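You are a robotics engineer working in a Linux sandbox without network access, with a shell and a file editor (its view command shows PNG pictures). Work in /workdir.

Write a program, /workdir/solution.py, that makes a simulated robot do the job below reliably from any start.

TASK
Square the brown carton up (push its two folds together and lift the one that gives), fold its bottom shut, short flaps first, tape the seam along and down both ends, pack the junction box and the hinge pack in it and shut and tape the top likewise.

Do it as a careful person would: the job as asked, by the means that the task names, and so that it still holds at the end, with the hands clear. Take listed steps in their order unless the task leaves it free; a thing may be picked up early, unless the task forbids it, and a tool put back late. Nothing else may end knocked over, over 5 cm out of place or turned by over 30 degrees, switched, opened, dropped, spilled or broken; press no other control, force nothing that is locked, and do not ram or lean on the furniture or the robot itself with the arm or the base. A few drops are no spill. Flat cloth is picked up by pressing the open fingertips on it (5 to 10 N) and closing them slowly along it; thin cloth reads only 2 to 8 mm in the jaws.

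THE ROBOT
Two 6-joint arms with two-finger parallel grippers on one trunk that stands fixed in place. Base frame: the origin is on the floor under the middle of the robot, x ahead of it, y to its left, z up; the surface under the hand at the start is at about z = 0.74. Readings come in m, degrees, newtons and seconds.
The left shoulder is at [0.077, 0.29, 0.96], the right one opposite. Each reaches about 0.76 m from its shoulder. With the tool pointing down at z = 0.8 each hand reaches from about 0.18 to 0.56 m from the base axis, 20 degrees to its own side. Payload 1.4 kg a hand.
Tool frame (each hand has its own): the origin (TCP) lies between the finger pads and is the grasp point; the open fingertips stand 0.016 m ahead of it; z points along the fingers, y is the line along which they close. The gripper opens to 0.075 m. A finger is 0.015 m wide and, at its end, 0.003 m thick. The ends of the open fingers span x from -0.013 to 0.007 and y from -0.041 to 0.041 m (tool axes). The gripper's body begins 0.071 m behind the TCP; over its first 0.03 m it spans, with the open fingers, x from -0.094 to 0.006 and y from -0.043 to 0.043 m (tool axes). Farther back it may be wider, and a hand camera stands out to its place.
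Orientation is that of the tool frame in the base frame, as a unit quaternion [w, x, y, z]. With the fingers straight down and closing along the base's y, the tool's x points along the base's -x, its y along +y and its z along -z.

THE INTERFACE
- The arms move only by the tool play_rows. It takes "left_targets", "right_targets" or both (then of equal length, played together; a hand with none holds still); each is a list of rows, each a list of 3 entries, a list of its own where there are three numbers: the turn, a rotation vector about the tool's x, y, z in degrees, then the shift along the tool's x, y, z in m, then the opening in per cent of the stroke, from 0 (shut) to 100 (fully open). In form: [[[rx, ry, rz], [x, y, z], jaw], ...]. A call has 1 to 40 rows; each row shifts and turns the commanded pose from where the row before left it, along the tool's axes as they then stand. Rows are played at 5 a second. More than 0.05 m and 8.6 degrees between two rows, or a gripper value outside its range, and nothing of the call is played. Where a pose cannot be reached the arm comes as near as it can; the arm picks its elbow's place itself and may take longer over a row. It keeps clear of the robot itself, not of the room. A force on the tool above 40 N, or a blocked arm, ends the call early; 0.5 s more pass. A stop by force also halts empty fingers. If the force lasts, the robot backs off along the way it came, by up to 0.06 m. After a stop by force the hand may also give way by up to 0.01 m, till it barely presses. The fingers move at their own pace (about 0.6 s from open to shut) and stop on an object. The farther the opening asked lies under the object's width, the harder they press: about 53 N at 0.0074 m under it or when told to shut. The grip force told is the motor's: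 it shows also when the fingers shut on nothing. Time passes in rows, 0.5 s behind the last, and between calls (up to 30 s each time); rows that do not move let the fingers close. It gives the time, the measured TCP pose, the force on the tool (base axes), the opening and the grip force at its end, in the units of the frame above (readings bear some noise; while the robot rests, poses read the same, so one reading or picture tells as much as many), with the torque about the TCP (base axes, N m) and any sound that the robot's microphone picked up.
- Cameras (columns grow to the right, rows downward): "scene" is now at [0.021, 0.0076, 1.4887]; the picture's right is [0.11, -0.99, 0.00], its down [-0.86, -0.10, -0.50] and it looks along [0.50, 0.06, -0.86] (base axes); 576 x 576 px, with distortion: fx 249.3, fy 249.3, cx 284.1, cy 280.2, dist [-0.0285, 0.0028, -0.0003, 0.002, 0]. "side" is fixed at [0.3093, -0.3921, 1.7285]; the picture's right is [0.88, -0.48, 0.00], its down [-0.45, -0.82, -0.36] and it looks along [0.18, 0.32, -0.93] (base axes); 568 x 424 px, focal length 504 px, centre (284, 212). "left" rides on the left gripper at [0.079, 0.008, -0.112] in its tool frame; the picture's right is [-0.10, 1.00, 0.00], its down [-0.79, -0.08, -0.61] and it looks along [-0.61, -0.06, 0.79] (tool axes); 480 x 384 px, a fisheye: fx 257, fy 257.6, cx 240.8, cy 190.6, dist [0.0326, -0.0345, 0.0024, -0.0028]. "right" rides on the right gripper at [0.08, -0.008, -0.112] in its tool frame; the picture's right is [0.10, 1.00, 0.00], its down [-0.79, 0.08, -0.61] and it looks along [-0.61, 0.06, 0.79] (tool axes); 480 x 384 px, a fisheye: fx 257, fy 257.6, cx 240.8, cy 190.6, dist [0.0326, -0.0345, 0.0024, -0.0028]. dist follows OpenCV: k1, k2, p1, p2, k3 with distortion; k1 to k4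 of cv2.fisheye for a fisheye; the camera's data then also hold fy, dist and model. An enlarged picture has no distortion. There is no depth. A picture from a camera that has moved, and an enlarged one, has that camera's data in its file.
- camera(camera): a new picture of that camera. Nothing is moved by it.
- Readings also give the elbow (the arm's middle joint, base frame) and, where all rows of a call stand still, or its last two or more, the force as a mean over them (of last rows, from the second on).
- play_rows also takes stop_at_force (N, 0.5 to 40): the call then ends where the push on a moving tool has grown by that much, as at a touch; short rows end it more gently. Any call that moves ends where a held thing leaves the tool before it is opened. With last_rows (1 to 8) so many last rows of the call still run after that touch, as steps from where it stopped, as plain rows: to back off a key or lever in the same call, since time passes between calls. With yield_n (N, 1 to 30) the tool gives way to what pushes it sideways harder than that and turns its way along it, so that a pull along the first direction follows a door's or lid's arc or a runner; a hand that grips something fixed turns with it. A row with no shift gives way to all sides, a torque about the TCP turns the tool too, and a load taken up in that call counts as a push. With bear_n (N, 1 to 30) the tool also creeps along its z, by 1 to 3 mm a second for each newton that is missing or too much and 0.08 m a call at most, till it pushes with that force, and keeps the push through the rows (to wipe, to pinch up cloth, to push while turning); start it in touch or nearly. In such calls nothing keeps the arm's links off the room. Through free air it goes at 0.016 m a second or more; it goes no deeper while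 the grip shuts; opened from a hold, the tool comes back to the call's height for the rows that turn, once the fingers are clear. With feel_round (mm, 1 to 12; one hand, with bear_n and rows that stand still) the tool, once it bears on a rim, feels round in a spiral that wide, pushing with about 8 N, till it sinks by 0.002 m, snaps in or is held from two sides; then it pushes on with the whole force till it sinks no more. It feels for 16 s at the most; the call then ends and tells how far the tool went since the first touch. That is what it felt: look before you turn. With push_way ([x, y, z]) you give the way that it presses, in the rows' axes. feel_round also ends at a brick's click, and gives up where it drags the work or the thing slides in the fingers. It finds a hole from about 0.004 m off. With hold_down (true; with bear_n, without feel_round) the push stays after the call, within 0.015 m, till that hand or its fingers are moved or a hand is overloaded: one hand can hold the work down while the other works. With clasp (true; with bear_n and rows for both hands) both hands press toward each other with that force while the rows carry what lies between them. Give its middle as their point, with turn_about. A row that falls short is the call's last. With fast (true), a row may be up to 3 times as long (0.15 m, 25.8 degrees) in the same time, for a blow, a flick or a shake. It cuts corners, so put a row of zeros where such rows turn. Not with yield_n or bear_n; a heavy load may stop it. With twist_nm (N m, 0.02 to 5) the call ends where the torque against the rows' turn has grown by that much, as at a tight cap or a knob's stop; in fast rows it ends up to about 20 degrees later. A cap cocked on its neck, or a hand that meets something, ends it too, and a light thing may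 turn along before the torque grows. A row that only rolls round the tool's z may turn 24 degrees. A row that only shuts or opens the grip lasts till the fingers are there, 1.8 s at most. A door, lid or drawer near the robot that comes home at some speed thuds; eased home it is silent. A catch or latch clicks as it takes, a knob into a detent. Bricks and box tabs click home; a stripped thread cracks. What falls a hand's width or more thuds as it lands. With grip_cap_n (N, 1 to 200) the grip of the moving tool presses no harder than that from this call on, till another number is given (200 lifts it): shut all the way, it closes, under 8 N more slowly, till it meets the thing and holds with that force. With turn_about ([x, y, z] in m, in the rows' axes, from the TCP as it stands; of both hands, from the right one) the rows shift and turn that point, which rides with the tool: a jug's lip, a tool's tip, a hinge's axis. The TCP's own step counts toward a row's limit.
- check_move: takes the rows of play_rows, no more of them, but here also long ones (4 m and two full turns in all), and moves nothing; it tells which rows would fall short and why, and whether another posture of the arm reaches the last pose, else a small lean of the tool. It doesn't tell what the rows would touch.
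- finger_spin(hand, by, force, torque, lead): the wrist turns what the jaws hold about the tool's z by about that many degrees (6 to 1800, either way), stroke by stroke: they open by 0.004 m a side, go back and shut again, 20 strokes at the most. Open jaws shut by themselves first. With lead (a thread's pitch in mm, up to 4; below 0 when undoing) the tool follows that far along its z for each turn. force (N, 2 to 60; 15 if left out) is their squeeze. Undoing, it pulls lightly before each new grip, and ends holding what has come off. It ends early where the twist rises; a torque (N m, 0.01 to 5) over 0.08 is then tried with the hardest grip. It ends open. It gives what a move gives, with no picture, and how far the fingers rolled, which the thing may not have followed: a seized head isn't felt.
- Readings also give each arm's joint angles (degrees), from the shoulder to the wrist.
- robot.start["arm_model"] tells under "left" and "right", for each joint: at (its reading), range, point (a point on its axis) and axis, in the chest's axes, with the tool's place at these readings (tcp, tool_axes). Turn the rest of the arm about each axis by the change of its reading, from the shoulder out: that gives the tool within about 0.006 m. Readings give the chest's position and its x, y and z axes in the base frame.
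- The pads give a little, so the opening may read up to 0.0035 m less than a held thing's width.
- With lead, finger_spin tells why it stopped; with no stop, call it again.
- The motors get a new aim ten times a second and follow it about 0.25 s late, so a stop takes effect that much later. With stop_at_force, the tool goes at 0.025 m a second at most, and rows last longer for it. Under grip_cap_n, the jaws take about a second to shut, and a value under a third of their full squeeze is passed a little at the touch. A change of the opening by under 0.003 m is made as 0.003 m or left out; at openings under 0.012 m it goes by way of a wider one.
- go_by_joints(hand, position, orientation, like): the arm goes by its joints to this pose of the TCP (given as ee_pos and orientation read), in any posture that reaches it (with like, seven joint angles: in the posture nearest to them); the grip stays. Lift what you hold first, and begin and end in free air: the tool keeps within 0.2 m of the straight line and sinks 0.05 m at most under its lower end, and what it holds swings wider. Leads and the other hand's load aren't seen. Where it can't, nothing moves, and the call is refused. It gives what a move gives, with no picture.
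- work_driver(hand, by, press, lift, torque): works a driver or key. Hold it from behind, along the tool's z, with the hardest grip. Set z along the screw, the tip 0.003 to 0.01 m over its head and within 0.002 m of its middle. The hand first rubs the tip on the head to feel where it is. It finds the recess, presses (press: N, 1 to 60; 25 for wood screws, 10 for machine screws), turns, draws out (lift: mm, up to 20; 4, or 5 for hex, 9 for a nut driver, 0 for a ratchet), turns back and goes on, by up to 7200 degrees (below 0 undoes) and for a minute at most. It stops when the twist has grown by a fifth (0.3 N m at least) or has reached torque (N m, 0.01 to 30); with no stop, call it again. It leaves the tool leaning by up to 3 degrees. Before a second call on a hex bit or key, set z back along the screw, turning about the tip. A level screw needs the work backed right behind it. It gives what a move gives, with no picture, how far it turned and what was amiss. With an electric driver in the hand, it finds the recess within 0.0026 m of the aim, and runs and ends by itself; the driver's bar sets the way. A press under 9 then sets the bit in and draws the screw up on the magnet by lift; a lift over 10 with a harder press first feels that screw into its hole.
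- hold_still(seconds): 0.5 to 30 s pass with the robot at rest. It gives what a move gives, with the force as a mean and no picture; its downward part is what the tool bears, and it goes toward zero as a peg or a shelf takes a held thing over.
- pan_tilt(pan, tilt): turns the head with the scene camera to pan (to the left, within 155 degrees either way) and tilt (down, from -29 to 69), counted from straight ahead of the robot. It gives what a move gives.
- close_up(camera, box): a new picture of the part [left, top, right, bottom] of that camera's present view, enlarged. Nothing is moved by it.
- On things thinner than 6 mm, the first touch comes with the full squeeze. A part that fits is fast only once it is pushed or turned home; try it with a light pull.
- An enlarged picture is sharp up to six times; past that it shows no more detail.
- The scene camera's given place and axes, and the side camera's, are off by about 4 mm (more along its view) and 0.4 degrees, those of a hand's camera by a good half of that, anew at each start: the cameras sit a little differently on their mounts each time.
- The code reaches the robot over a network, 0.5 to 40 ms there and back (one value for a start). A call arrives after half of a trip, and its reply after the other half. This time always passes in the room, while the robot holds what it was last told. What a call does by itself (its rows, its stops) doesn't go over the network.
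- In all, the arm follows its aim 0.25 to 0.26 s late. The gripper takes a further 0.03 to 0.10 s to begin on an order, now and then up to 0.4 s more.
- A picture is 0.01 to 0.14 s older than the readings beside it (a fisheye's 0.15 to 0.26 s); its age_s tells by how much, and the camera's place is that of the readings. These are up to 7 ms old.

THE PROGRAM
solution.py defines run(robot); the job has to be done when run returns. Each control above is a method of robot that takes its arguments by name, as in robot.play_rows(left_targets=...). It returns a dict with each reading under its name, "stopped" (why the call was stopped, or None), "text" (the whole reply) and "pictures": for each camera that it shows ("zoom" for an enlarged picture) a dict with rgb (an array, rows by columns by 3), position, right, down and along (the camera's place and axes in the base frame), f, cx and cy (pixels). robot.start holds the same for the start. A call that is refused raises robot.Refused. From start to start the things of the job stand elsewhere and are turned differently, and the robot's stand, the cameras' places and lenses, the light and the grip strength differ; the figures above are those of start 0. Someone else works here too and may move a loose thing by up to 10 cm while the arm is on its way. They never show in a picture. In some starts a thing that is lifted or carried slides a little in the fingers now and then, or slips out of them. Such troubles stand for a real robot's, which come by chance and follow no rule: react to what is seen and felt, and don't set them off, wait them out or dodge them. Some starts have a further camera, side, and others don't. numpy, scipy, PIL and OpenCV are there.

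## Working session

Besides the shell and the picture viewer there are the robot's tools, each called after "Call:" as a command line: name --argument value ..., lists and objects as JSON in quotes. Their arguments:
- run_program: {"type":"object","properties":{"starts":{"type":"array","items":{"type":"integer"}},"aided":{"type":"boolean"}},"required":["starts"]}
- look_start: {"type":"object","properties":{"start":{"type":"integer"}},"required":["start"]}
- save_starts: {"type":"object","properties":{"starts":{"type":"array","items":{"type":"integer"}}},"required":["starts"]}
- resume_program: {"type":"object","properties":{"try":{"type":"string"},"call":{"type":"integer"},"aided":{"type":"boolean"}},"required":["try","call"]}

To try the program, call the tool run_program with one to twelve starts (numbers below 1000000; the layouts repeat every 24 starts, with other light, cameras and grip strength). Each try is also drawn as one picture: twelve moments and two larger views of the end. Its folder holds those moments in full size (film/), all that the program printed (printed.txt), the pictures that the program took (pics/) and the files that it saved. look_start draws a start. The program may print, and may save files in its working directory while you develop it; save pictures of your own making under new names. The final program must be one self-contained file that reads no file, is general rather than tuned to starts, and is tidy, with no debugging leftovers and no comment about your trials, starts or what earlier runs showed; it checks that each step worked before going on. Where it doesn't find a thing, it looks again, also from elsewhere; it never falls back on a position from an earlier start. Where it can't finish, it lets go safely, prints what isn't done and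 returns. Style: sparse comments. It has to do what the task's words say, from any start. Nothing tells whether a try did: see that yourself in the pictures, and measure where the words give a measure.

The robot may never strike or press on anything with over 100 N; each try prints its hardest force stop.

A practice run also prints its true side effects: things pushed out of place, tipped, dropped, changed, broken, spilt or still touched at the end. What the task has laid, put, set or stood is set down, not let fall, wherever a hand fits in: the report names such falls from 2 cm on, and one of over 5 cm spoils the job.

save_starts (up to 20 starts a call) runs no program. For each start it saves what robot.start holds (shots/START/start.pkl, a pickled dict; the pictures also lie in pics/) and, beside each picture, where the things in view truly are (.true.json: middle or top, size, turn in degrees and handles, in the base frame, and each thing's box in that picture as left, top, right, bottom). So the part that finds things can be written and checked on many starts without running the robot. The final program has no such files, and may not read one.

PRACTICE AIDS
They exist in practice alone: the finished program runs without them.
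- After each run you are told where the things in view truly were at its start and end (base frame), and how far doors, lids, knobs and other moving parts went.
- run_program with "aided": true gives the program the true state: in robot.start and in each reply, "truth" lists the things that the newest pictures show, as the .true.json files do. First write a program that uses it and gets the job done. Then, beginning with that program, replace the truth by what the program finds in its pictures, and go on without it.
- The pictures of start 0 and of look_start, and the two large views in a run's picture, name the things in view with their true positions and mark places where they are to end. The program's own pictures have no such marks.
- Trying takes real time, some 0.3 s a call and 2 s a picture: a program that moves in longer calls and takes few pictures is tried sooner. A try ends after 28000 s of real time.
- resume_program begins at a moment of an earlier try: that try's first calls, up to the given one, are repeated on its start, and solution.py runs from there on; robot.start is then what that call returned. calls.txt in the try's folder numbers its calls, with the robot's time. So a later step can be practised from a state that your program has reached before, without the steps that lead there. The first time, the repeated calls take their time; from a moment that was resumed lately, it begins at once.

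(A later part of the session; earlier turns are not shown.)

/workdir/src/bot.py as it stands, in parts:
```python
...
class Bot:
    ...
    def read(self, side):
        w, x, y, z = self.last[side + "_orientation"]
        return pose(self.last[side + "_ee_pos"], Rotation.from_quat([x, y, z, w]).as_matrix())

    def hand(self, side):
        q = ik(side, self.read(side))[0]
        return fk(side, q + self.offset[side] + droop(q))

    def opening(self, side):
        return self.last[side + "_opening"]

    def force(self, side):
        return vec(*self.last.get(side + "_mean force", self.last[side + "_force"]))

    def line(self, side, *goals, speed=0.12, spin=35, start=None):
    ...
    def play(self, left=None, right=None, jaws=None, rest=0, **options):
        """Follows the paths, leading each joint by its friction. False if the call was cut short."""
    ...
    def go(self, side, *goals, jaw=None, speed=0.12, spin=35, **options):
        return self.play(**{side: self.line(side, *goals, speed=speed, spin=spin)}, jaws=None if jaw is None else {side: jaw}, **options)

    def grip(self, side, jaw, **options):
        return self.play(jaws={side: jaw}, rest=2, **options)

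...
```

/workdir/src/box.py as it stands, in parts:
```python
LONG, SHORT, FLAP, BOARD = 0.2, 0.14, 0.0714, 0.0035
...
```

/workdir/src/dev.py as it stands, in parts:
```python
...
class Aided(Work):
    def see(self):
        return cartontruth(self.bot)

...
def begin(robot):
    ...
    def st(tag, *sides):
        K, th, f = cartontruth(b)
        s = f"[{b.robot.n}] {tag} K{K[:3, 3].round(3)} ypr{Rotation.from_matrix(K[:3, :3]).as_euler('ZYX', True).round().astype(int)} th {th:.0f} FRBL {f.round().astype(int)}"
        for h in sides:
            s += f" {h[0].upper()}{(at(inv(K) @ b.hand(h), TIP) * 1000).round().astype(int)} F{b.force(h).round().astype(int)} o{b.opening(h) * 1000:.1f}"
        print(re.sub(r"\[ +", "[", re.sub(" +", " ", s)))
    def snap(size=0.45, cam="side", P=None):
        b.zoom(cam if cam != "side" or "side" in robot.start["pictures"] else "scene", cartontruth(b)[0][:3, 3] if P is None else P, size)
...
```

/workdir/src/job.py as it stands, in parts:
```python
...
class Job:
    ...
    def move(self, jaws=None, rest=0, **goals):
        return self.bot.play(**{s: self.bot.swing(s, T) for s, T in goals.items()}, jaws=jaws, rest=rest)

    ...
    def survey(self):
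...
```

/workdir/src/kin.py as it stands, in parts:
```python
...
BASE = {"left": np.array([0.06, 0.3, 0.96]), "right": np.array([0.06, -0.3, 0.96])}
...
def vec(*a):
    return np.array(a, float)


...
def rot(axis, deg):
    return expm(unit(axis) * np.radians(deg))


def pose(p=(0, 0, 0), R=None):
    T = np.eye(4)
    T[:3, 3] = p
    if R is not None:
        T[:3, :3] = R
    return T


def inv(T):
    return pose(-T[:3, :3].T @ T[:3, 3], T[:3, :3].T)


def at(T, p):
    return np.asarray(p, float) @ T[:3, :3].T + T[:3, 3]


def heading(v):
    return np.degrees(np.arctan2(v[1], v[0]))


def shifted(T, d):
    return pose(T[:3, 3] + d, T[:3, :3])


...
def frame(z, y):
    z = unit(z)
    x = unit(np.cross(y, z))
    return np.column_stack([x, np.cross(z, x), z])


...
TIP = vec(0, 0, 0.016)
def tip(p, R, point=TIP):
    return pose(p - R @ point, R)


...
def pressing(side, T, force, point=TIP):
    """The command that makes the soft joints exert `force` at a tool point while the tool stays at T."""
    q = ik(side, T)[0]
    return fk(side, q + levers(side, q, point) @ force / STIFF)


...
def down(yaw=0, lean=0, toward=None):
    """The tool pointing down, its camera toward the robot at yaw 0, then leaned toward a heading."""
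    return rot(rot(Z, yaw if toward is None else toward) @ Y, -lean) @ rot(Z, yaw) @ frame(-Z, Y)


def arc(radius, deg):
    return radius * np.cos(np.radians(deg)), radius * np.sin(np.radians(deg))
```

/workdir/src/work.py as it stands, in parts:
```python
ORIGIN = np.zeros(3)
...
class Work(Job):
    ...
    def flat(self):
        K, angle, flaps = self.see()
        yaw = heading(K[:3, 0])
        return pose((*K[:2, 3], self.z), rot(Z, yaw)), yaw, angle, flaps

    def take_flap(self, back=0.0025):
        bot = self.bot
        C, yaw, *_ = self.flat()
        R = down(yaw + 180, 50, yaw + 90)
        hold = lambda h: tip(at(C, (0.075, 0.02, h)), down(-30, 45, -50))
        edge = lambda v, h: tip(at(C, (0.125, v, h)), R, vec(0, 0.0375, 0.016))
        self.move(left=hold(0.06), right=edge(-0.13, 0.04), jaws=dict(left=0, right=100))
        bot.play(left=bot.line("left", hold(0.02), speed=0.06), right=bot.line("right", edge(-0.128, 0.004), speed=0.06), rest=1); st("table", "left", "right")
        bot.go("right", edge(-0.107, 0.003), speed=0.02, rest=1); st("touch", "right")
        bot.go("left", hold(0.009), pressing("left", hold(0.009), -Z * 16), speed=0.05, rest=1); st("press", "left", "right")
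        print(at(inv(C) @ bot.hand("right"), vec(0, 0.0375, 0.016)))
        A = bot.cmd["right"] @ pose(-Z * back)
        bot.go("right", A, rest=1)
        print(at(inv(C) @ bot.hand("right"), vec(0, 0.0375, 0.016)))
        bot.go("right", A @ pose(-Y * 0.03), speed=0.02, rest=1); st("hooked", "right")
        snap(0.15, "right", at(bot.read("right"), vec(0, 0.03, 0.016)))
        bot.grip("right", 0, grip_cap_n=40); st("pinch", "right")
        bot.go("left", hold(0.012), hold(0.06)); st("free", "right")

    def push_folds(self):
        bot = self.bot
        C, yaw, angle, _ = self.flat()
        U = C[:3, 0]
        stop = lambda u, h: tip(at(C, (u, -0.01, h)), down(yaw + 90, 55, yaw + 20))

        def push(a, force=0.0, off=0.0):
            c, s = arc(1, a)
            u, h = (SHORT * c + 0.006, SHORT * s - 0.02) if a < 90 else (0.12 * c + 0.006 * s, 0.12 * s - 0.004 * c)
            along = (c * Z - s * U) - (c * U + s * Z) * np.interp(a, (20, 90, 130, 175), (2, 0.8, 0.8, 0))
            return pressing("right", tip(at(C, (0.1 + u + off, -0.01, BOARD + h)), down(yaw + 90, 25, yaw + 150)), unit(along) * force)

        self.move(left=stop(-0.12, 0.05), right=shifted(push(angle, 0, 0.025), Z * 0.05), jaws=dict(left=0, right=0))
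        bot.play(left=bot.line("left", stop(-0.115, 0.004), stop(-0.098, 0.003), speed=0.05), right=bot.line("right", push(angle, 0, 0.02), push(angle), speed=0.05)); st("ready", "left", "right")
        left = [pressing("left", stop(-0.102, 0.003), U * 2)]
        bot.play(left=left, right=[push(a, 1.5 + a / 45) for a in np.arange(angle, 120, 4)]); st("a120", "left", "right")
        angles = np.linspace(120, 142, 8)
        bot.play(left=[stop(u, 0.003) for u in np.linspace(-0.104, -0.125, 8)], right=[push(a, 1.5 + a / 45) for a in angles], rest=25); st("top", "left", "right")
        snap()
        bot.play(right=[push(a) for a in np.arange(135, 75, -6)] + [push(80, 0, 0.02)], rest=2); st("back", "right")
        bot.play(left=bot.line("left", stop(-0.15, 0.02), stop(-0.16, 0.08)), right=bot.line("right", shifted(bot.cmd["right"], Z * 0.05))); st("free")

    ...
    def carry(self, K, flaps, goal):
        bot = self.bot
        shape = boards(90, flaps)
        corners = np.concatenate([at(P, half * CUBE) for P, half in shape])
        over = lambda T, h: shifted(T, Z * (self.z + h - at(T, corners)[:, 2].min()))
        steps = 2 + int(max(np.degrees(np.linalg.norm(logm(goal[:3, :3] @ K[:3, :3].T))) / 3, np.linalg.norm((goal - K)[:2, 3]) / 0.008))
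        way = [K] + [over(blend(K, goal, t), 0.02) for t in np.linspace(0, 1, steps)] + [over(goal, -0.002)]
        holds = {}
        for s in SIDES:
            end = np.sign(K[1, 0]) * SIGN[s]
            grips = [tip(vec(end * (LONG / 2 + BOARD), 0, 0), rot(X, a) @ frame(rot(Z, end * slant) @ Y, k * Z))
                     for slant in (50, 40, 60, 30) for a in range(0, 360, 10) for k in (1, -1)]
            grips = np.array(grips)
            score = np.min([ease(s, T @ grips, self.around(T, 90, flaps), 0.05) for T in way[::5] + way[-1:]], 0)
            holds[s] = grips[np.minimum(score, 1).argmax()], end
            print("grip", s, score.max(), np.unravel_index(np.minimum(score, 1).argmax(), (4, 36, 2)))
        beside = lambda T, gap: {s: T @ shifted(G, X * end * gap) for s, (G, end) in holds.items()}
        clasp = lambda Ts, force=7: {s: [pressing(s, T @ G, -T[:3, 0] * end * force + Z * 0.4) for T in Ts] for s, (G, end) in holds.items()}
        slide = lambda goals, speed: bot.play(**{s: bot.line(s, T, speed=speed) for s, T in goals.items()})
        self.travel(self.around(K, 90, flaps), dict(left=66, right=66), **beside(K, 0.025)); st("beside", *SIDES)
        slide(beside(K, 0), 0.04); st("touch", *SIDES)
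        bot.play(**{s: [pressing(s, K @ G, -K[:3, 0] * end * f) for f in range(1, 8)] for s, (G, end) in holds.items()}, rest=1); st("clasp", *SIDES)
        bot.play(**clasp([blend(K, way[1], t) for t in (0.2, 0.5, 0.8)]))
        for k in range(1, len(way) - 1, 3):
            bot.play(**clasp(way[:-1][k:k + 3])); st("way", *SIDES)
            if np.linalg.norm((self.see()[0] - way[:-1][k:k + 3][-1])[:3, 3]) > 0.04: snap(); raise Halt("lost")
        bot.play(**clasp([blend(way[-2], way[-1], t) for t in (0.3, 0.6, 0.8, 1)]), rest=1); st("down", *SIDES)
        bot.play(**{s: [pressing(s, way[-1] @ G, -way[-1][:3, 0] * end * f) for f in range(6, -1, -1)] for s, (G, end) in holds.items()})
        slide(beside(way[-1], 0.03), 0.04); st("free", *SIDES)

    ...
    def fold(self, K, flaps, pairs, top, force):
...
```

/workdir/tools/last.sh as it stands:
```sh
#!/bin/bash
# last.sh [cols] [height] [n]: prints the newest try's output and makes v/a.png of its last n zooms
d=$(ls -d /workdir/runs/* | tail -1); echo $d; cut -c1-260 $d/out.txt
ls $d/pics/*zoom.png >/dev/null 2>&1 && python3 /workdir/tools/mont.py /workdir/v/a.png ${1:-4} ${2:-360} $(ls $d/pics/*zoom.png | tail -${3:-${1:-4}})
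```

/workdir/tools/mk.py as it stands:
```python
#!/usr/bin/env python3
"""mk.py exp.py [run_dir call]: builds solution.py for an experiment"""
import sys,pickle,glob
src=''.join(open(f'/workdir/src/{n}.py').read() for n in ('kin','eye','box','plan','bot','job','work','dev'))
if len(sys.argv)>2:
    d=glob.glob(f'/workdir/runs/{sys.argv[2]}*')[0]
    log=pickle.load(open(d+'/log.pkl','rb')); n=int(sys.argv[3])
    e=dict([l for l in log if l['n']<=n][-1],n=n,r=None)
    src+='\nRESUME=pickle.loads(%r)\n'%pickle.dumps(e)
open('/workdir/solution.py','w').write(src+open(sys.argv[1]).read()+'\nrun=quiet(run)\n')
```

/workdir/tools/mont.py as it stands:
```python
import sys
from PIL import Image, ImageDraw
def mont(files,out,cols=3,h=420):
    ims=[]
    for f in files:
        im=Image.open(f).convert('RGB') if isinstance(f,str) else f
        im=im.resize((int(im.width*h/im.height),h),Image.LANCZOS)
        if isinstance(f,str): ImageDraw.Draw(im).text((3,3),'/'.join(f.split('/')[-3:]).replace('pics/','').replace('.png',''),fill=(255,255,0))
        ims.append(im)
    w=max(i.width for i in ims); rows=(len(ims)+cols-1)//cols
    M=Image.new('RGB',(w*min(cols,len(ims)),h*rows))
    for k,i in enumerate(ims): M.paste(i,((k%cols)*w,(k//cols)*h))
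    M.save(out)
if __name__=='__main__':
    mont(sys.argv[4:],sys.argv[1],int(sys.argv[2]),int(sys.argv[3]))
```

```bash
cd /workdir && cut -c1-200 runs/035_start10/out.txt | head -16; python3 - <<'E'
s=open('src/work.py').read()
b=s.index("    def push_folds(")
s=s[:b]+'''    def crack_open(self):
        bot = self.bot
        C, yaw, _, flaps = self.flat()
        U = C[:3, 0]
        u, v, h = at(inv(C) @ bot.hand("right"), ORIGIN); print(u, v, h)
        stop = lambda h: tip(at(C, (-0.085, -0.02, h)), down(yaw + 80, 32, -45))
        self.move(left=stop(0.05))
        bot.go("left", stop(0.005), speed=0.05)

        def opened(a, push=20):
            c, s = arc(SHORT, a)
            T = pose(at(C, (u - SHORT + c, v, 0.048 + s)), down(yaw + 180, np.interp(a, (0, 45), (50, 58)), yaw + 90))
            return pressing("right", T, (c * Z - s * U) * push + Z, ORIGIN)

        bot.go("right", *[opened(a) for a in (15, 30, 45)], speed=0.05, rest=2); st("lifted", "right")
        bot.go("right", *[opened(a, 0) for a in (30, 15, 5)], speed=0.06); st("lowered", "right")
        bot.grip("right", 60)
        bot.play(left=bot.line("left", stop(0.06)), right=bot.line("right", shifted(bot.cmd["right"] @ pose(-Z * 0.05), -Z * 0.01), shifted(bot.cmd["right"] @ pose(-Z * 0.05), Z * 0.06))); st("free")

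'''+s[b:]
s=s.replace('''        snap(0.15, "right", at(bot.read("right"), vec(0, 0.03, 0.016)))\n''','')
s=s.replace('''        print(at(inv(C) @ bot.hand("right"), vec(0, 0.0375, 0.016)))\n''','')
s=s.replace('''st("top", "left", "right")\n        snap()\n''','''st("top", "left", "right")\n''')
open('src/work.py','w').write(s)
E
cat > exp/e30.py <<'E'

def run(robot):
    b,j=begin(robot)
    j.survey()
    for back in (0.0025,0.001,0):
        j.take_flap(back)
        if b.opening("right")>0.001: break
    else: return
    j.crack_open()
    j.push_folds()
    K,th,f=j.see()
    if abs(th-90)>6: snap(); return
    j.carry(K,f,pose((0.47,-0.08,0),rot(Z,-95)@rot(X,-90)))
    snap()
    K,th,f=j.see()
    j.fold(K,f,dict(left=(3,0),right=(1,0)),125,4)
    snap()
E
python3 tools/mk.py exp/e30.py
```

```text
[30] table K[0.485 -0.015 0.822] ypr[-84 0 0] th 2 FRBL [0 0 0 0 0 0 0 0] L[78 18 -50] F[0 -2 2] o0.0 R[127 -106 -41] F[-1 1 3] o74.9
[31] touch K[0.485 -0.015 0.822] ypr[-84 0 0] th 2 FRBL [0 0 0 0 0 0 0 0] R[124 -81 -40] F[-1 -1 1] o74.9
[32] press K[0.485 -0.015 0.822] ypr[-84 0 0] th 2 FRBL [0 0 0 0 0 0 0 0] L[75 15 -65] F[-2 1 20] o0.0 R[124 -81 -40] F[-1 0 2] o74.9
[ 0.1241 -0.1051  0.0042]
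[ 0.1274 -0.1126  0.0019]
[34] hooked K[0.485 -0.015 0.822] ypr[-84 0 0] th 2 FRBL [0 0 -3 0 0 0 0 0] R[125 -79 -35] F[-3 1 -4] o74.9
[37] pinch K[0.49 -0.015 0.822] ypr[-81 0 0] th 2 FRBL [0 0 -18 0 0 0 0 0] R[126 -99 -44] F[-4 0 -3] o4.2
[38] free K[0.516 -0.004 0.836] ypr[-80 1 -8] th 2 FRBL [0 0 -13 0 2 0 -1 -2] R[127 -102 -48] F[-1 -1 -2] o3.5
0.12587754929141107 -0.11964764281919071 0.06316808240436989
[41] lift15 K[0.514 -0.005 0.83 ] ypr[-79 -3 -4] th 16 FRBL [0 0 -17 0 4 0 -1 -2] L[-88 -9 -63] F[1 0 3] o0.0 R[119 -101 -9] F[2 2 -4] o2.9
[42] lift30 K[0.514 -0.006 0.829] ypr[-79 -3 -3] th 33 FRBL [0 0 -19 0 3 0 -1 -1] L[-89 -10 -61] F[-1 1 5] o0.0 R[103 -101 30] F[2 -1 -6] o2.9
[43] lift45 K[0.515 -0.008 0.83 ] ypr[-81 -3 -3] th 46 FRBL [0 0 -19 0 3 0 -1 -1] L[-91 -11 -60] F[1 1 4] o0.0 R[83 -102 55] F[1 -2 -4] o2.6
[44] lift60 K[0.514 -0.008 0.832] ypr[-84 -4 -5] th 57 FRBL [0 0 -19 0 4 0 -1 -1] L[-95 -10 -61] F[-1 2 5] o0.0 R[62 -102 73] F[0 -2 -4] o2.6
[45] lift75 K[0.511 -0.006 0.844] ypr[-90 -5 -10] th 66 FRBL [0 0 -13 0 4 0 -1 -1] L[-96 -6 -82] F[-2 3 1] o0.0 R[43 -105 76] F[0 -7 2] o2.2
[46] lift90 K[0.505 -0.001 0.842] ypr[-92 -5 -8] th 78 FRBL [0 0 -13 0 4 0 -1 -1] L[-94 -8 -84] F[-2 3 1] o0.0 R[14 -106 87] F[0 -5 1] o2.6
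[47] lift100 K[0.5 -0. 0.84] ypr[-94 -5 -7] th 86 FRBL [0 0 -12 0 4 0 -1 -1] L[-94 -9 -85] F[-4 1 1] o0.0 R[-6 -107 90] F[-2 -5 0] o2.6
```

Call:
run_program --starts '[17]' --aided true

```text
start 17: the program ran to its end; ended at 99 s after 51 calls; force stops 0; side effects: carton right is still touched; carton left is still touched; picture: runs/051_start17/film.png
truly, at the start (base frame, m): brown carton middle [0.496, -0.148, 0.747], turned -88.0 degrees; junction box middle [0.432, 0.146, 0.766], turned 65.0 degrees; brown carton inside top [0.456, -0.15, 0.818], turned -88.0 degrees; hinge pack middle [0.571, 0.169, 0.762], turned 31.0 degrees; brown carton front bottom flap middle [0.414, -0.151, 0.747], turned to 0.0 degrees (shut 90.0, open 0.0); brown carton left bottom flap middle [0.417, -0.121, 0.753], turned to 0.0 degrees (shut 90.0, open 0.0); brown carton back bottom flap middle [0.419, -0.291, 0.756], turned to 0.0 degrees (shut 90.0, open 0.0); brown carton left wall middle [0.495, -0.118, 0.753], turned to 2.0 degrees (shut 90.0, open 0.0); brown carton back wall middle [0.5, -0.288, 0.756], turned to 178.0 degrees (shut 90.0, open 0.0); brown carton left top flap middle [0.572, -0.116, 0.753], turned to 0.0 degrees (shut 90.0, open 0.0); brown carton front top flap middle [0.577, -0.146, 0.747], turned to 0.0 degrees (shut 90.0, open 0.0); brown carton back top flap middle [0.581, -0.286, 0.756], turned to 0.0 degrees (shut 90.0, open 0.0); red tape gun middle [0.497, -0.504, 0.774], turned 24.0 degrees; leaflet middle [0.714, -0.131, 0.878], turned -85.0 degrees
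truly, at the end (base frame, m): brown carton middle [0.522, -0.12, 0.793], turned -97.0 degrees; junction box middle [0.432, 0.146, 0.766], turned 65.0 degrees; brown carton inside top [0.479, -0.148, 0.856], turned -97.0 degrees; hinge pack middle [0.57, 0.17, 0.762], turned 29.0 degrees; brown carton left wall middle [0.534, -0.026, 0.91], turned to 121.1 degrees (shut 90.0, open 0.0); brown carton left bottom flap middle [0.457, -0.017, 0.91], turned to 0.0 degrees (shut 90.0, open 0.0); brown carton right wall middle [0.512, -0.206, 0.818], turned to 121.1 degrees (shut 90.0, open 0.0); brown carton left top flap middle [0.611, -0.035, 0.91], turned to -0.3 degrees (shut 90.0, open 0.0); brown carton right bottom flap middle [0.435, -0.197, 0.818], turned to -0.0 degrees (shut 90.0, open 0.0); brown carton right top flap middle [0.589, -0.215, 0.818], turned to 1.1 degrees (shut 90.0, open 0.0); brown carton back wall middle [0.523, -0.113, 0.936], turned to 58.9 degrees (shut 90.0, open 0.0); brown carton back bottom flap middle [0.443, -0.104, 0.938], turned to -4.5 degrees (shut 90.0, open 0.0); brown carton back top flap middle [0.604, -0.123, 0.936], turned to -1.0 degrees (shut 90.0, open 0.0); brown carton front bottom flap middle [0.442, -0.11, 0.793], turned to 0.1 degrees (shut 90.0, open 0.0); brown carton front top flap middle [0.603, -0.13, 0.793], turned to 0.9 degrees (shut 90.0, open 0.0); leaflet middle [0.751, -0.125, 0.878], turned -84.0 degrees
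truly, parts that move: brown carton front bottom flap turns from 90 (shut) to 0 (open) degrees: 0 at the start, 0 to 0.1 on the way, 0.1 at the end; brown carton left bottom flap turns from 90 (shut) to 0 (open) degrees: 0 at the start, 0 to 0 on the way, 0 at the end; brown carton back bottom flap turns from 90 (shut) to 0 (open) degrees: 0 at the start, -16.7 to 0 on the way, -4.5 at the end; brown carton left wall turns from 90 (shut) to 0 (open) degrees: 2 at the start, 2 to 135 on the way, 121.1 at the end; brown carton back wall turns from 90 (shut) to 0 (open) degrees: 178 at the start, 45 to 178 on the way, 58.9 at the end; brown carton left top flap turns from 90 (shut) to 0 (open) degrees: 0 at the start, -2.4 to 0 on the way, -0.3 at the end; brown carton front top flap turns from 90 (shut) to 0 (open) degrees: 0 at the start, -0.1 to 6 on the way, 0.9 at the end; brown carton back top flap turns from 90 (shut) to 0 (open) degrees: 0 at the start, -2.5 to 0 on the way, -1 at the end
```

```bash
cd /workdir && tools/last.sh 3 400 3
```

```text
/workdir/runs/051_start17
calib [397, 155, 359, 137, 78, 77, 19, 158, 116] z 0.7484973624695817 0.745 [array([-1.2,  0.8, -0.7,  2.1, -2.6,  1.7]), array([ 0.2, -0. ,  0. ,  0.6, -0.6,  1.1])]
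!! limit left -8.3 [-47.  75. -59.  29.   2. -18.]
!! limit left -6.8 [-47.  79. -59.  24.   2. -18.]
[24] table K[0.496 -0.148 0.819] ypr[-88 0 0] th 2 FRBL [0 0 0 0 0 0 0 0] L[71 12 -36] F[0 0 1] o0.0 R[125 -103 -38] F[-1 1 2] o75.0
[25] touch K[0.501 -0.147 0.819] ypr[-87 0 0] th 2 FRBL [0 0 0 0 0 0 0 0] R[123 -94 -42] F[-2 1 1] o75.0
[26] press K[0.501 -0.147 0.819] ypr[-87 0 0] th 2 FRBL [0 0 0 0 0 0 0 0] L[65 -2 -63] F[-1 2 18] o0.0 R[123 -93 -42] F[-2 0 3] o75.0
[28] hooked K[0.501 -0.147 0.819] ypr[-87 0 0] th 2 FRBL [0 0 -5 0 0 0 0 0] R[124 -92 -34] F[-3 1 -6] o75.0
[29] pinch K[0.505 -0.146 0.819] ypr[-84 0 0] th 2 FRBL [0 0 -16 0 0 0 0 0] R[124 -114 -46] F[-3 1 -4] o4.4
!! limit left -8.3 [-47.  75. -59.  29.   2. -18.]
[30] free K[0.535 -0.141 0.832] ypr[-84 0 -8] th 2 FRBL [0 0 -11 0 2 0 -2 -2] R[123 -116 -52] F[-3 0 -2] o3.3
0.12178966577131423 -0.13389483932119695 0.05781583517212674
[33] lifted K[0.532 -0.145 0.831] ypr[-87 -4 -6] th 41 FRBL [0 0 -17 0 6 0 -1 -2] R[86 -114 42] F[1 -2 -6] o2.4
[34] lowered K[0.539 -0.145 0.826] ypr[-85 -1 -5] th 11 FRBL [0 0 -11 0 3 0 -1 -2] R[120 -117 -31] F[-2 0 2] o2.9
[36] free K[0.533 -0.147 0.819] ypr[-84 0 0] th 12 FRBL [0 0 -5 0 0 0 -1 -1]
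!! limit right -3.6 [-20.  70. -59.  76. -25. -26.]
[38] ready K[0.533 -0.147 0.819] ypr[-84 0 0] th 12 FRBL [0 0 -5 0 0 0 -1 -1] L[-97 -9 -62] F[-4 2 2] o0.0 R[237 -11 -59] F[8 -2 1] o0.0
[39] a120 K[0.531 -0.155 0.819] ypr[-87 0 0] th 119 FRBL [0 0 -4 0 0 0 -1 -1] L[-108 -8 -56] F[2 3 -1] o0.0 R[50 -15 20] F[5 -4 2] o0.0
[40] top K[0.532 -0.151 0.822] ypr[-88 2 0] th 135 FRBL [0 0 -4 0 0 0 -1 0] L[-135 -8 -79] F[5 1 -2] o0.0 R[26 -16 1] F[0 -6 10] o0.0
[41] back K[0.536 -0.126 0.819] ypr[-87 0 0] th 89 FRBL [0 0 -4 0 0 0 -1 0] R[174 -8 55] F[-7 1 -1] o0.0
[42] free K[0.536 -0.126 0.819] ypr[-87 0 0] th 89 FRBL [0 0 -4 0 0 0 -1 0]
grip left 0.5640277821657836 (np.int64(0), np.int64(35), np.int64(1))
grip right 0.8311692541522474 (np.int64(1), np.int64(35), np.int64(0))
[43] beside K[0.536 -0.126 0.819] ypr[-87 0 0] th 89 FRBL [0 0 -4 0 0 0 -1 0] L[-129 0 3] F[0 0 1] o49.5 R[126 -2 -5] F[-2 1 1] o49.5
[44] touch K[0.536 -0.127 0.819] ypr[-86 0 0] th 89 FRBL [0 0 -4 0 0 0 -1 0] L[-103 3 7] F[-3 2 2] o49.5 R[105 -4 -5] F[2 -1 0] o49.5
[45] clasp K[0.531 -0.128 0.819] ypr[-89 0 0] th 89 FRBL [0 0 -4 0 0 0 -1 0] L[-101 2 8] F[-2 9 2] o49.7 R[101 4 -6] F[1 -9 0] o49.5
[47] way K[0.526 -0.141 0.838] ypr[-90 12 0] th 103 FRBL [0 0 -4 0 1 0 -1 0] L[-120 1 6] F[2 5 -2] o49.7 R[77 5 32] F[1 -7 -2] o49.5
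[48] way K[0.519 -0.143 0.846] ypr[-92 18 0] th 110 FRBL [0 0 -4 0 1 0 -1 0] L[-129 -1 3] F[3 5 0] o49.7 R[61 5 43] F[2 -7 -2] o49.5
[49] way K[0.517 -0.15 0.854] ypr[-94 25 0] th 118 FRBL [0 0 -4 0 1 0 -1 0] L[-137 -10 -5] F[-1 3 -1] o49.5 R[37 3 54] F[0 -3 -2] o49.5
Traceback (most recent call last):
  File "solution.py", line 787, in run
    fn(robot)
    ~~^^^^^^^
  File "solution.py", line 876, in run
    j.carry(K,f,pose((0.47,-0.08,0),rot(Z,-95)@rot(X,-90)))
    ~~~~~~~^^^^^^^^^^^^^^^^^^^^^^^^^^^^^^^^^^^^^^^^^^^^^^^^
  File "solution.py", line 626, in carry
    if np.linalg.norm((self.see()[0] - way[:-1][k:k + 3][-1])[:3, 3]) > 0.04: snap(); raise Halt("lost")
                                                                                      ^^^^^^^^^^^^^^^^^^
<run_path>.Halt: lost
```

View /workdir/v/a.png

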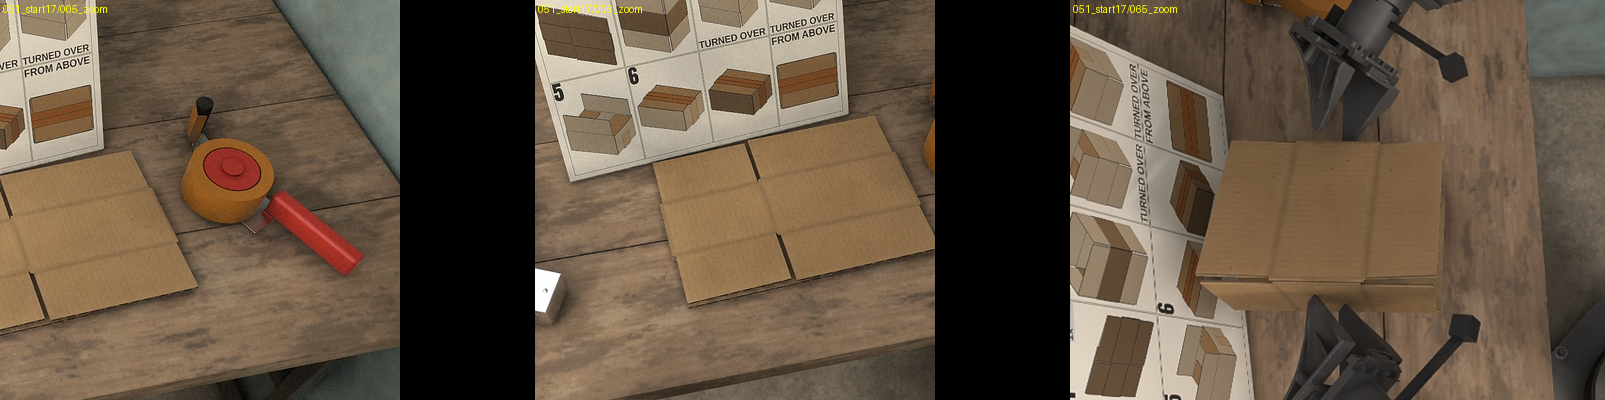

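```bash
cd /workdir && sed -i 's/for slant in (50, 40, 60, 30)/for slant in (70, 67, 73, 64)/; s/for k in range(1, len(way) - 1, 3):/for k in range(1, len(way) - 1, 6):/; s/way\[:-1\]\[k:k + 3\]/way[:-1][k:k + 6]/g' src/work.py && cat > exp/e31.py <<'E'

def run(robot):
    b,j=begin(robot)
    K,th,f=j.see()
    j.carry(K,f,pose((0.45,-0.04,0),rot(Z,-90)@rot(X,-90)))
    snap()
E
python3 tools/mk.py exp/e31.py 047 63
```

```text
(no output)
```

Call:
resume_program --try "047_start10" --call 63 --aided true

```text
start 10: the program ran to its end; ended at 139 s after 7 calls; force stops 0; side effects: carton right is still touched; carton left is still touched; picture: runs/052_start10/film.png
truly, at the start (base frame, m): brown carton middle [0.485, -0.015, 0.75], turned -84.0 degrees; junction box middle [0.399, 0.188, 0.769], turned -84.0 degrees; brown carton inside top [0.446, -0.019, 0.822], turned -84.0 degrees; hinge pack middle [0.544, 0.283, 0.765], turned 23.0 degrees; brown carton right bottom flap middle [0.425, -0.192, 0.753], turned to -0.0 degrees (shut 90.0, open 0.0); red tape gun middle [0.555, -0.399, 0.777], turned 6.0 degrees; brown carton back bottom flap middle [0.418, -0.162, 0.759], turned to 0.0 degrees (shut 90.0, open 0.0); brown carton back wall middle [0.499, -0.154, 0.759], turned to 178.0 degrees (shut 90.0, open 0.0)
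truly, at the end (base frame, m): brown carton middle [0.464, 0.003, 0.776], turned -74.0 degrees; junction box middle [0.392, 0.347, 0.769], turned -85.0 degrees; hinge pack middle [0.544, 0.283, 0.765], turned 23.0 degrees; brown carton right wall middle [0.495, -0.107, 0.872], turned to 61.6 degrees (shut 90.0, open 0.0); brown carton right bottom flap middle [0.42, -0.128, 0.871], turned to -0.0 degrees (shut 90.0, open 0.0); brown carton left wall middle [0.442, 0.082, 0.82], turned to 61.6 degrees (shut 90.0, open 0.0); brown carton left top flap middle [0.516, 0.104, 0.821], turned to -1.2 degrees (shut 90.0, open 0.0); brown carton right top flap middle [0.569, -0.086, 0.872], turned to 1.1 degrees (shut 90.0, open 0.0); brown carton left bottom flap middle [0.367, 0.062, 0.82], turned to 0.0 degrees (shut 90.0, open 0.0); brown carton back wall middle [0.472, -0.027, 0.916], turned to 118.4 degrees (shut 90.0, open 0.0); brown carton back bottom flap middle [0.394, -0.048, 0.92], turned to -7.0 degrees (shut 90.0, open 0.0); brown carton back top flap middle [0.551, -0.005, 0.916], turned to -1.0 degrees (shut 90.0, open 0.0); brown carton front top flap middle [0.542, 0.024, 0.777], turned to 1.1 degrees (shut 90.0, open 0.0); brown carton front bottom flap middle [0.386, -0.019, 0.777], turned to 1.0 degrees (shut 90.0, open 0.0); red tape gun middle [0.555, -0.399, 0.777], turned 6.0 degrees; leaflet middle [0.829, -0.04, 0.881], turned -84.0 degrees
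truly, parts that move: brown carton right bottom flap turns from 90 (shut) to 0 (open) degrees: -0 at the start, -0 to -0 on the way, -0 at the end; brown carton back bottom flap turns from 90 (shut) to 0 (open) degrees: 0 at the start, -7 to 0 on the way, -7 at the end; brown carton back wall turns from 90 (shut) to 0 (open) degrees: 178 at the start, 89.6 to 178 on the way, 118.4 at the end; brown carton left wall turns from 90 (shut) to 0 (open) degrees: 90.4 at the start, 61.6 to 90.4 on the way, 61.6 at the end; brown carton left bottom flap turns from 90 (shut) to 0 (open) degrees: 0 at the start, 0 to 0 on the way, 0 at the end; brown carton left top flap turns from 90 (shut) to 0 (open) degrees: -1.2 at the start, -1.2 to -1.2 on the way, -1.2 at the end; brown carton right wall turns from 90 (shut) to 0 (open) degrees: 90.4 at the start, 61.6 to 90.4 on the way, 61.6 at the end; brown carton right top flap turns from 90 (shut) to 0 (open) degrees: 1.1 at the start, 1.1 to 1.1 on the way, 1.1 at the end
```

```bash
cd /workdir && tools/last.sh 3 400 3
```

```text
/workdir/runs/052_start10
grip left 0.7584601359667885 (np.int64(1), np.int64(32), np.int64(0))
grip right 0.7584601359667859 (np.int64(1), np.int64(34), np.int64(1))
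[64] beside K[0.479 -0.017 0.822] ypr[-80 0 0] th 90 FRBL [1 0 -7 0 1 1 -1 -1] L[-128 1 1] F[-2 0 2] o49.3 R[130 1 -1] F[-1 -2 1] o49.0
[65] touch K[0.48 -0.016 0.822] ypr[-80 0 0] th 90 FRBL [1 0 -7 0 1 1 -1 -1] L[-103 0 2] F[-1 0 3] o49.3 R[105 -2 -2] F[0 -1 2] o49.3
[66] clasp K[0.48 -0.017 0.822] ypr[-80 0 0] th 90 FRBL [1 0 -7 0 1 1 -1 -1] L[-101 -2 4] F[-2 7 -2] o49.6 R[103 -3 -2] F[2 -7 2] o49.3
[68] way K[0.46 0.02 0.846] ypr[-75 -15 0] th 62 FRBL [1 0 -7 0 1 1 -1 -1] L[-37 8 46] F[-2 3 -2] o49.6 R[142 -10 -11] F[1 -3 -2] o49.3
Traceback (most recent call last):
  File "solution.py", line 787, in run
    fn(robot)
    ~~^^^^^^^
  File "solution.py", line 870, in run
    j.carry(K,f,pose((0.45,-0.04,0),rot(Z,-90)@rot(X,-90)))
    ~~~~~~~^^^^^^^^^^^^^^^^^^^^^^^^^^^^^^^^^^^^^^^^^^^^^^^^
  File "solution.py", line 626, in carry
    if np.linalg.norm((self.see()[0] - way[:-1][k:k + 6][-1])[:3, 3]) > 0.04: snap(); raise Halt("lost")
                                                                                      ^^^^^^^^^^^^^^^^^^
<run_path>.Halt: lost
```

View /workdir/v/a.png

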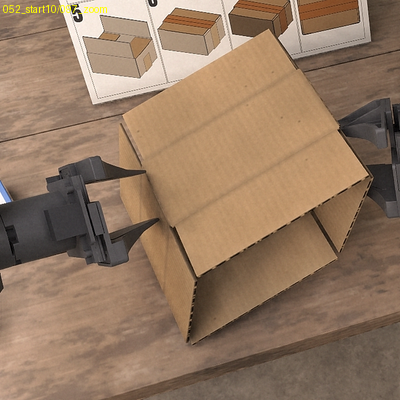

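```bash
cd /workdir && cat > exp/e32.py <<'E'

def run(robot):
    b,j=begin(robot)
    C,yaw,*_=j.flat()
    hold=lambda h: tip(at(C,(-0.08,0.06,h)),down(-20,30,-30))
    j.move(left=hold(0.05),jaws=dict(left=0)); b.go("left",hold(0.009),pressing("left",hold(0.009),-Z*15),speed=0.05)
    spots=dict(Lwall=(0.01,-0.015),Lflap=(0.01,-0.085),Bwall=(0.1,-0.015),Bflap=(0.1,-0.085))
    h=heading(at(C,(0.05,-0.05,0))-BASE["right"]); side=rot(Z,h-90)@X
    cases=[("steep shut",down(h,10),0,TIP),("corner55",down(h,35),0,vec(.006,0,.016)),("corner45",down(h,45),0,vec(.006,0,.016)),
           ("outer60",down(h+90,30,h),0,vec(0,.003,.016)),("outer35",down(h+90,55,h),0,vec(0,.003,.016))]
    for name,R,jaw,pt in cases:
        out=name
        for where,(u,v) in spots.items():
            N=8; p=at(C,(u,v,0.011))
            j.move(right=tip(p+Z*0.025,R,pt),jaws=dict(right=jaw)); K0=j.see()[0]
            b.play(right=[tip(p+Z*g,R,pt) for g in (.015,.007,0)]+[pressing("right",tip(p,R,pt),-Z*N*t,pt) for t in (.3,.6,1)])
            d0=at(b.hand("right"),pt)
            b.play(right=[pressing("right",tip(p+side*d,R,pt),-Z*N,pt) for d in np.arange(0,0.0151,0.005)],rest=4)
            F1=b.force("right"); d1=(at(b.hand("right"),pt)-d0)@side; c1=(at(j.see()[0],(u,v,-0.07))-at(K0,(u,v,-0.07)))@side
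            b.play(right=[pressing("right",tip(p+side*d,R,pt),-Z*N,pt) for d in (0.007,0)]+[pressing("right",tip(p,R,pt),-Z*N*t,pt) for t in (.5,0)]+[tip(p+Z*0.025,R,pt)])
            out+=f" | {where}: tip {d1*1000:.0f} box {c1*1000:.0f} Ft {F1@side:.1f} N {F1[2]:.0f}"
        print(out)
E
python3 tools/mk.py exp/e32.py 030 22
```

```text
(no output)
```

Call:
resume_program --try "030_start10" --call 22 --aided true

```text
start 10: the program ran to its end; ended at 167 s after 82 calls; force stops 0; side effects: carton left top is still touched; picture: runs/053_start10/film.png
truly, at the start (base frame, m): brown carton middle [0.485, -0.015, 0.75], turned -84.0 degrees; junction box middle [0.399, 0.188, 0.769], turned -84.0 degrees; brown carton inside top [0.446, -0.019, 0.822], turned -84.0 degrees; hinge pack middle [0.544, 0.283, 0.765], turned 23.0 degrees; brown carton right bottom flap middle [0.425, -0.192, 0.753], turned to -0.0 degrees (shut 90.0, open 0.0); red tape gun middle [0.555, -0.399, 0.777], turned 6.0 degrees; brown carton back bottom flap middle [0.418, -0.162, 0.759], turned to 0.0 degrees (shut 90.0, open 0.0); brown carton back wall middle [0.499, -0.154, 0.759], turned to 178.0 degrees (shut 90.0, open 0.0)
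truly, at the end (base frame, m): brown carton middle [0.486, -0.014, 0.75], turned -84.0 degrees; junction box middle [0.399, 0.188, 0.769], turned -84.0 degrees; brown carton inside top [0.447, -0.018, 0.822], turned -84.0 degrees; hinge pack middle [0.544, 0.283, 0.765], turned 23.0 degrees; brown carton back bottom flap middle [0.421, -0.162, 0.759], turned to 0.5 degrees (shut 90.0, open 0.0); brown carton left top flap middle [0.56, 0.025, 0.756], turned to 0.2 degrees (shut 90.0, open 0.0); brown carton left wall middle [0.483, 0.016, 0.756], turned to 2.1 degrees (shut 90.0, open 0.0); brown carton front top flap middle [0.567, -0.005, 0.75], turned to 0.0 degrees (shut 90.0, open 0.0); brown carton back wall middle [0.501, -0.153, 0.759], turned to 178.0 degrees (shut 90.0, open 0.0); brown carton front bottom flap middle [0.405, -0.023, 0.75], turned to -0.0 degrees (shut 90.0, open 0.0); brown carton left bottom flap middle [0.406, 0.008, 0.756], turned to 0.2 degrees (shut 90.0, open 0.0); brown carton back top flap middle [0.582, -0.144, 0.759], turned to 0.0 degrees (shut 90.0, open 0.0); red tape gun middle [0.555, -0.399, 0.777], turned 6.0 degrees; leaflet middle [0.829, -0.04, 0.881], turned -84.0 degrees
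truly, parts that move: brown carton right bottom flap turns from 90 (shut) to 0 (open) degrees: -0 at the start, -0.2 to -0 on the way, -0.1 at the end; brown carton back bottom flap turns from 90 (shut) to 0 (open) degrees: 0 at the start, 0 to 0.7 on the way, 0.5 at the end; brown carton back wall turns from 90 (shut) to 0 (open) degrees: 178 at the start, 178 to 178 on the way, 178 at the end; brown carton left bottom flap turns from 90 (shut) to 0 (open) degrees: 0 at the start, 0 to 0.4 on the way, 0.2 at the end; brown carton left wall turns from 90 (shut) to 0 (open) degrees: 2 at the start, 2 to 2.1 on the way, 2.1 at the end; brown carton front bottom flap turns from 90 (shut) to 0 (open) degrees: 0 at the start, 0 to 0 on the way, -0 at the end; brown carton left top flap turns from 90 (shut) to 0 (open) degrees: 0 at the start, 0 to 0.3 on the way, 0.2 at the end; brown carton front top flap turns from 90 (shut) to 0 (open) degrees: 0 at the start, 0 to 0 on the way, 0 at the end
```

```bash
cd /workdir && tools/last.sh 3 400 3
```

```text
/workdir/runs/053_start10
steep shut | Lwall: tip 2 box 0 Ft -2.7 N 13 | Lflap: tip 1 box -0 Ft -3.0 N 10 | Bwall: tip 3 box -0 Ft -2.4 N 10 | Bflap: tip 3 box 0 Ft -2.6 N 11
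corner55 | Lwall: tip 3 box 0 Ft -2.1 N 13 | Lflap: tip 3 box 0 Ft -2.5 N 12 | Bwall: tip 3 box 0 Ft -2.3 N 14 | Bflap: tip 3 box -0 Ft -3.3 N 15
corner45 | Lwall: tip 15 box -0 Ft -0.7 N 11 | Lflap: tip 2 box -0 Ft -2.4 N 14 | Bwall: tip 3 box 0 Ft -2.1 N 16 | Bflap: tip 2 box 0 Ft -3.2 N 17
outer60 | Lwall: tip 4 box 0 Ft -3.5 N 12 | Lflap: tip 3 box -0 Ft -4.0 N 11 | Bwall: tip 3 box 0 Ft -3.2 N 14 | Bflap: tip 3 box -0 Ft -5.3 N 20
outer35 | Lwall: tip 4 box 0 Ft -2.7 N 10 | Lflap: tip 3 box 0 Ft -3.4 N 9 | Bwall: tip 4 box 0 Ft -3.0 N 12 | Bflap: tip 4 box 0 Ft -3.1 N 11
```

```bash
cd /workdir && cat > exp/e32.py <<'E'

def run(robot):
    b,j=begin(robot)
    C,yaw,*_=j.flat()
    hold=lambda h: tip(at(C,(-0.08,0.06,h)),down(-20,30,-30))
    j.move(left=hold(0.05),jaws=dict(left=0)); b.go("left",hold(0.009),pressing("left",hold(0.009),-Z*15),speed=0.05)
    h=heading(at(C,(0.05,-0.05,0))-BASE["right"]); side=rot(Z,h-90)@X; pt=vec(.006,0,.016)
    for lean,roll,jaw in ((45,0,0),(42,0,0),(48,0,0),(45,10,0),(45,-10,0),(45,0,50),(25,0,50)):
        out=f"lean {lean} roll {roll} jaw {jaw}"; R=down(h+roll,lean,h)
        for (u,v),N in (((0.01,-0.015),8),((0.01,-0.015),3),((0.02,-0.03),8),((0.1,-0.015),8)):
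            p=at(C,(u,v,0.011))
            j.move(right=tip(p+Z*0.025,R,pt),jaws=dict(right=jaw)); K0=j.see()[0]
            b.play(right=[tip(p+Z*g,R,pt) for g in (.015,.007,0)]+[pressing("right",tip(p,R,pt),-Z*N*t,pt) for t in (.3,.6,1)])
            d0=at(b.hand("right"),pt)
            b.play(right=[pressing("right",tip(p+side*d,R,pt),-Z*N,pt) for d in np.arange(0,0.0151,0.005)],rest=2)
            F1=b.force("right"); d1=(at(b.hand("right"),pt)-d0)@side; hh=at(b.hand("right"),pt)[2]-j.z; ln=np.degrees(np.arccos(-b.hand("right")[2,2]))
            b.play(right=[pressing("right",tip(p+side*d,R,pt),-Z*N,pt) for d in (0.007,0)]+[pressing("right",tip(p,R,pt),-Z*N*t,pt) for t in (.5,0)]+[tip(p+Z*0.025,R,pt)])
            out+=f" | tip {d1*1000:.0f} Ft {F1@side:.1f} N {F1[2]:.0f} h {hh*1000:.1f} l {ln:.0f}"
        print(out)
E
python3 tools/mk.py exp/e32.py 030 22
```

```text
(no output)
```

Call:
resume_program --try "030_start10" --call 22 --aided true

```text
start 10: the program ran to its end; ended at 202 s after 114 calls; force stops 0; side effects: carton left top is still touched; picture: runs/054_start10/film.png
truly, at the start (base frame, m): brown carton middle [0.485, -0.015, 0.75], turned -84.0 degrees; junction box middle [0.399, 0.188, 0.769], turned -84.0 degrees; brown carton inside top [0.446, -0.019, 0.822], turned -84.0 degrees; hinge pack middle [0.544, 0.283, 0.765], turned 23.0 degrees; brown carton right bottom flap middle [0.425, -0.192, 0.753], turned to -0.0 degrees (shut 90.0, open 0.0); red tape gun middle [0.555, -0.399, 0.777], turned 6.0 degrees; brown carton back bottom flap middle [0.418, -0.162, 0.759], turned to 0.0 degrees (shut 90.0, open 0.0); brown carton back wall middle [0.499, -0.154, 0.759], turned to 178.0 degrees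 (shut 90.0, open 0.0)
truly, at the end (base frame, m): brown carton middle [0.487, -0.014, 0.75], turned -83.0 degrees; junction box middle [0.399, 0.188, 0.769], turned -84.0 degrees; brown carton inside top [0.447, -0.018, 0.822], turned -83.0 degrees; hinge pack middle [0.544, 0.283, 0.765], turned 23.0 degrees; brown carton back wall middle [0.503, -0.153, 0.759], turned to 178.0 degrees (shut 90.0, open 0.0); brown carton left top flap middle [0.56, 0.025, 0.756], turned to 0.2 degrees (shut 90.0, open 0.0); brown carton back bottom flap middle [0.422, -0.162, 0.759], turned to 0.0 degrees (shut 90.0, open 0.0); brown carton left wall middle [0.483, 0.016, 0.756], turned to 2.1 degrees (shut 90.0, open 0.0); brown carton front top flap middle [0.567, -0.004, 0.75], turned to 0.0 degrees (shut 90.0, open 0.0); brown carton back top flap middle [0.584, -0.143, 0.759], turned to 0.0 degrees (shut 90.0, open 0.0); brown carton front bottom flap middle [0.406, -0.023, 0.75], turned to 0.0 degrees (shut 90.0, open 0.0); brown carton left bottom flap middle [0.406, 0.007, 0.756], turned to 0.2 degrees (shut 90.0, open 0.0); red tape gun middle [0.555, -0.399, 0.777], turned 6.0 degrees; leaflet middle [0.829, -0.04, 0.881], turned -84.0 degrees
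truly, parts that move: brown carton right bottom flap turns from 90 (shut) to 0 (open) degrees: -0 at the start, -0 to -0 on the way, -0 at the end; brown carton back bottom flap turns from 90 (shut) to 0 (open) degrees: 0 at the start, 0 to 0 on the way, 0 at the end; brown carton back wall turns from 90 (shut) to 0 (open) degrees: 178 at the start, 178 to 178 on the way, 178 at the end; brown carton left bottom flap turns from 90 (shut) to 0 (open) degrees: 0 at the start, 0 to 0.2 on the way, 0.2 at the end; brown carton right wall turns from 90 (shut) to 0 (open) degrees: 2 at the start, 2 to 2 on the way, 2 at the end; brown carton left wall turns from 90 (shut) to 0 (open) degrees: 2 at the start, 2 to 2.1 on the way, 2.1 at the end; brown carton front bottom flap turns from 90 (shut) to 0 (open) degrees: 0 at the start, 0 to 0 on the way, 0 at the end; brown carton right top flap turns from 90 (shut) to 0 (open) degrees: -0 at the start, -0 to -0 on the way, -0 at the end
```

```bash
cd /workdir && tools/last.sh 3 400 3
```

```text
/workdir/runs/054_start10
lean 45 roll 0 jaw 0 | tip 15 Ft -0.8 N 11 h 11.4 l 44 | tip 15 Ft -0.3 N 5 h 12.7 l 45 | tip 1 Ft -2.8 N 13 h 10.7 l 44 | tip 3 Ft -2.4 N 14 h 10.9 l 44
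lean 42 roll 0 jaw 0 | tip 2 Ft -2.8 N 11 h 11.5 l 41 | tip 4 Ft -2.5 N 7 h 12.6 l 41 | tip 1 Ft -2.8 N 11 h 11.1 l 41 | tip 1 Ft -3.0 N 14 h 11.1 l 41
lean 48 roll 0 jaw 0 | tip 17 Ft -0.5 N 10 h 11.0 l 47 | tip 16 Ft -0.2 N 5 h 12.6 l 48 | tip 2 Ft -2.7 N 13 h 10.1 l 47 | tip 12 Ft -1.1 N 10 h 10.6 l 47
lean 45 roll 10 jaw 0 | tip 3 Ft -2.7 N 15 h 11.1 l 44 | tip 16 Ft -0.3 N 5 h 12.9 l 45 | tip 2 Ft -2.4 N 15 h 11.3 l 44 | tip 3 Ft -2.5 N 15 h 10.8 l 43
lean 45 roll -10 jaw 0 | tip 14 Ft -0.7 N 11 h 11.3 l 45 | tip 16 Ft -0.4 N 5 h 12.8 l 45 | tip 4 Ft -2.0 N 13 h 10.6 l 44 | tip 2 Ft -2.4 N 14 h 11.0 l 44
lean 45 roll 0 jaw 50 | tip 13 Ft -1.6 N 10 h 11.6 l 45 | tip 10 Ft -1.3 N 5 h 12.9 l 45 | tip 2 Ft -3.7 N 17 h 11.6 l 44 | tip 3 Ft -3.6 N 16 h 11.0 l 43
lean 25 roll 0 jaw 50 | tip 2 Ft -3.9 N 14 h 14.2 l 24 | tip 2 Ft -3.1 N 9 h 15.0 l 25 | tip 2 Ft -3.8 N 15 h 14.0 l 24 | tip 2 Ft -3.0 N 11 h 13.2 l 24
```

```bash
cd /workdir && python3 - <<'E'
s=open('src/work.py').read()
s=s.replace('''frame(rot(Z, end * slant) @ Y, k * Z))
                     for slant in (70, 67, 73, 64) for a in range(0, 360, 10) for k in (1, -1)]''','''frame(rot(Z, end * slant) @ Y, end * Z))
                     for slant in (66, 70, 62, 58) for a in range(0, 360, 10)]''').replace("(4, 36, 2)","(4, 36)")
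open('src/work.py','w').write(s)
E
python3 tools/mk.py exp/e31.py 047 63
```

```text
(no output)
```

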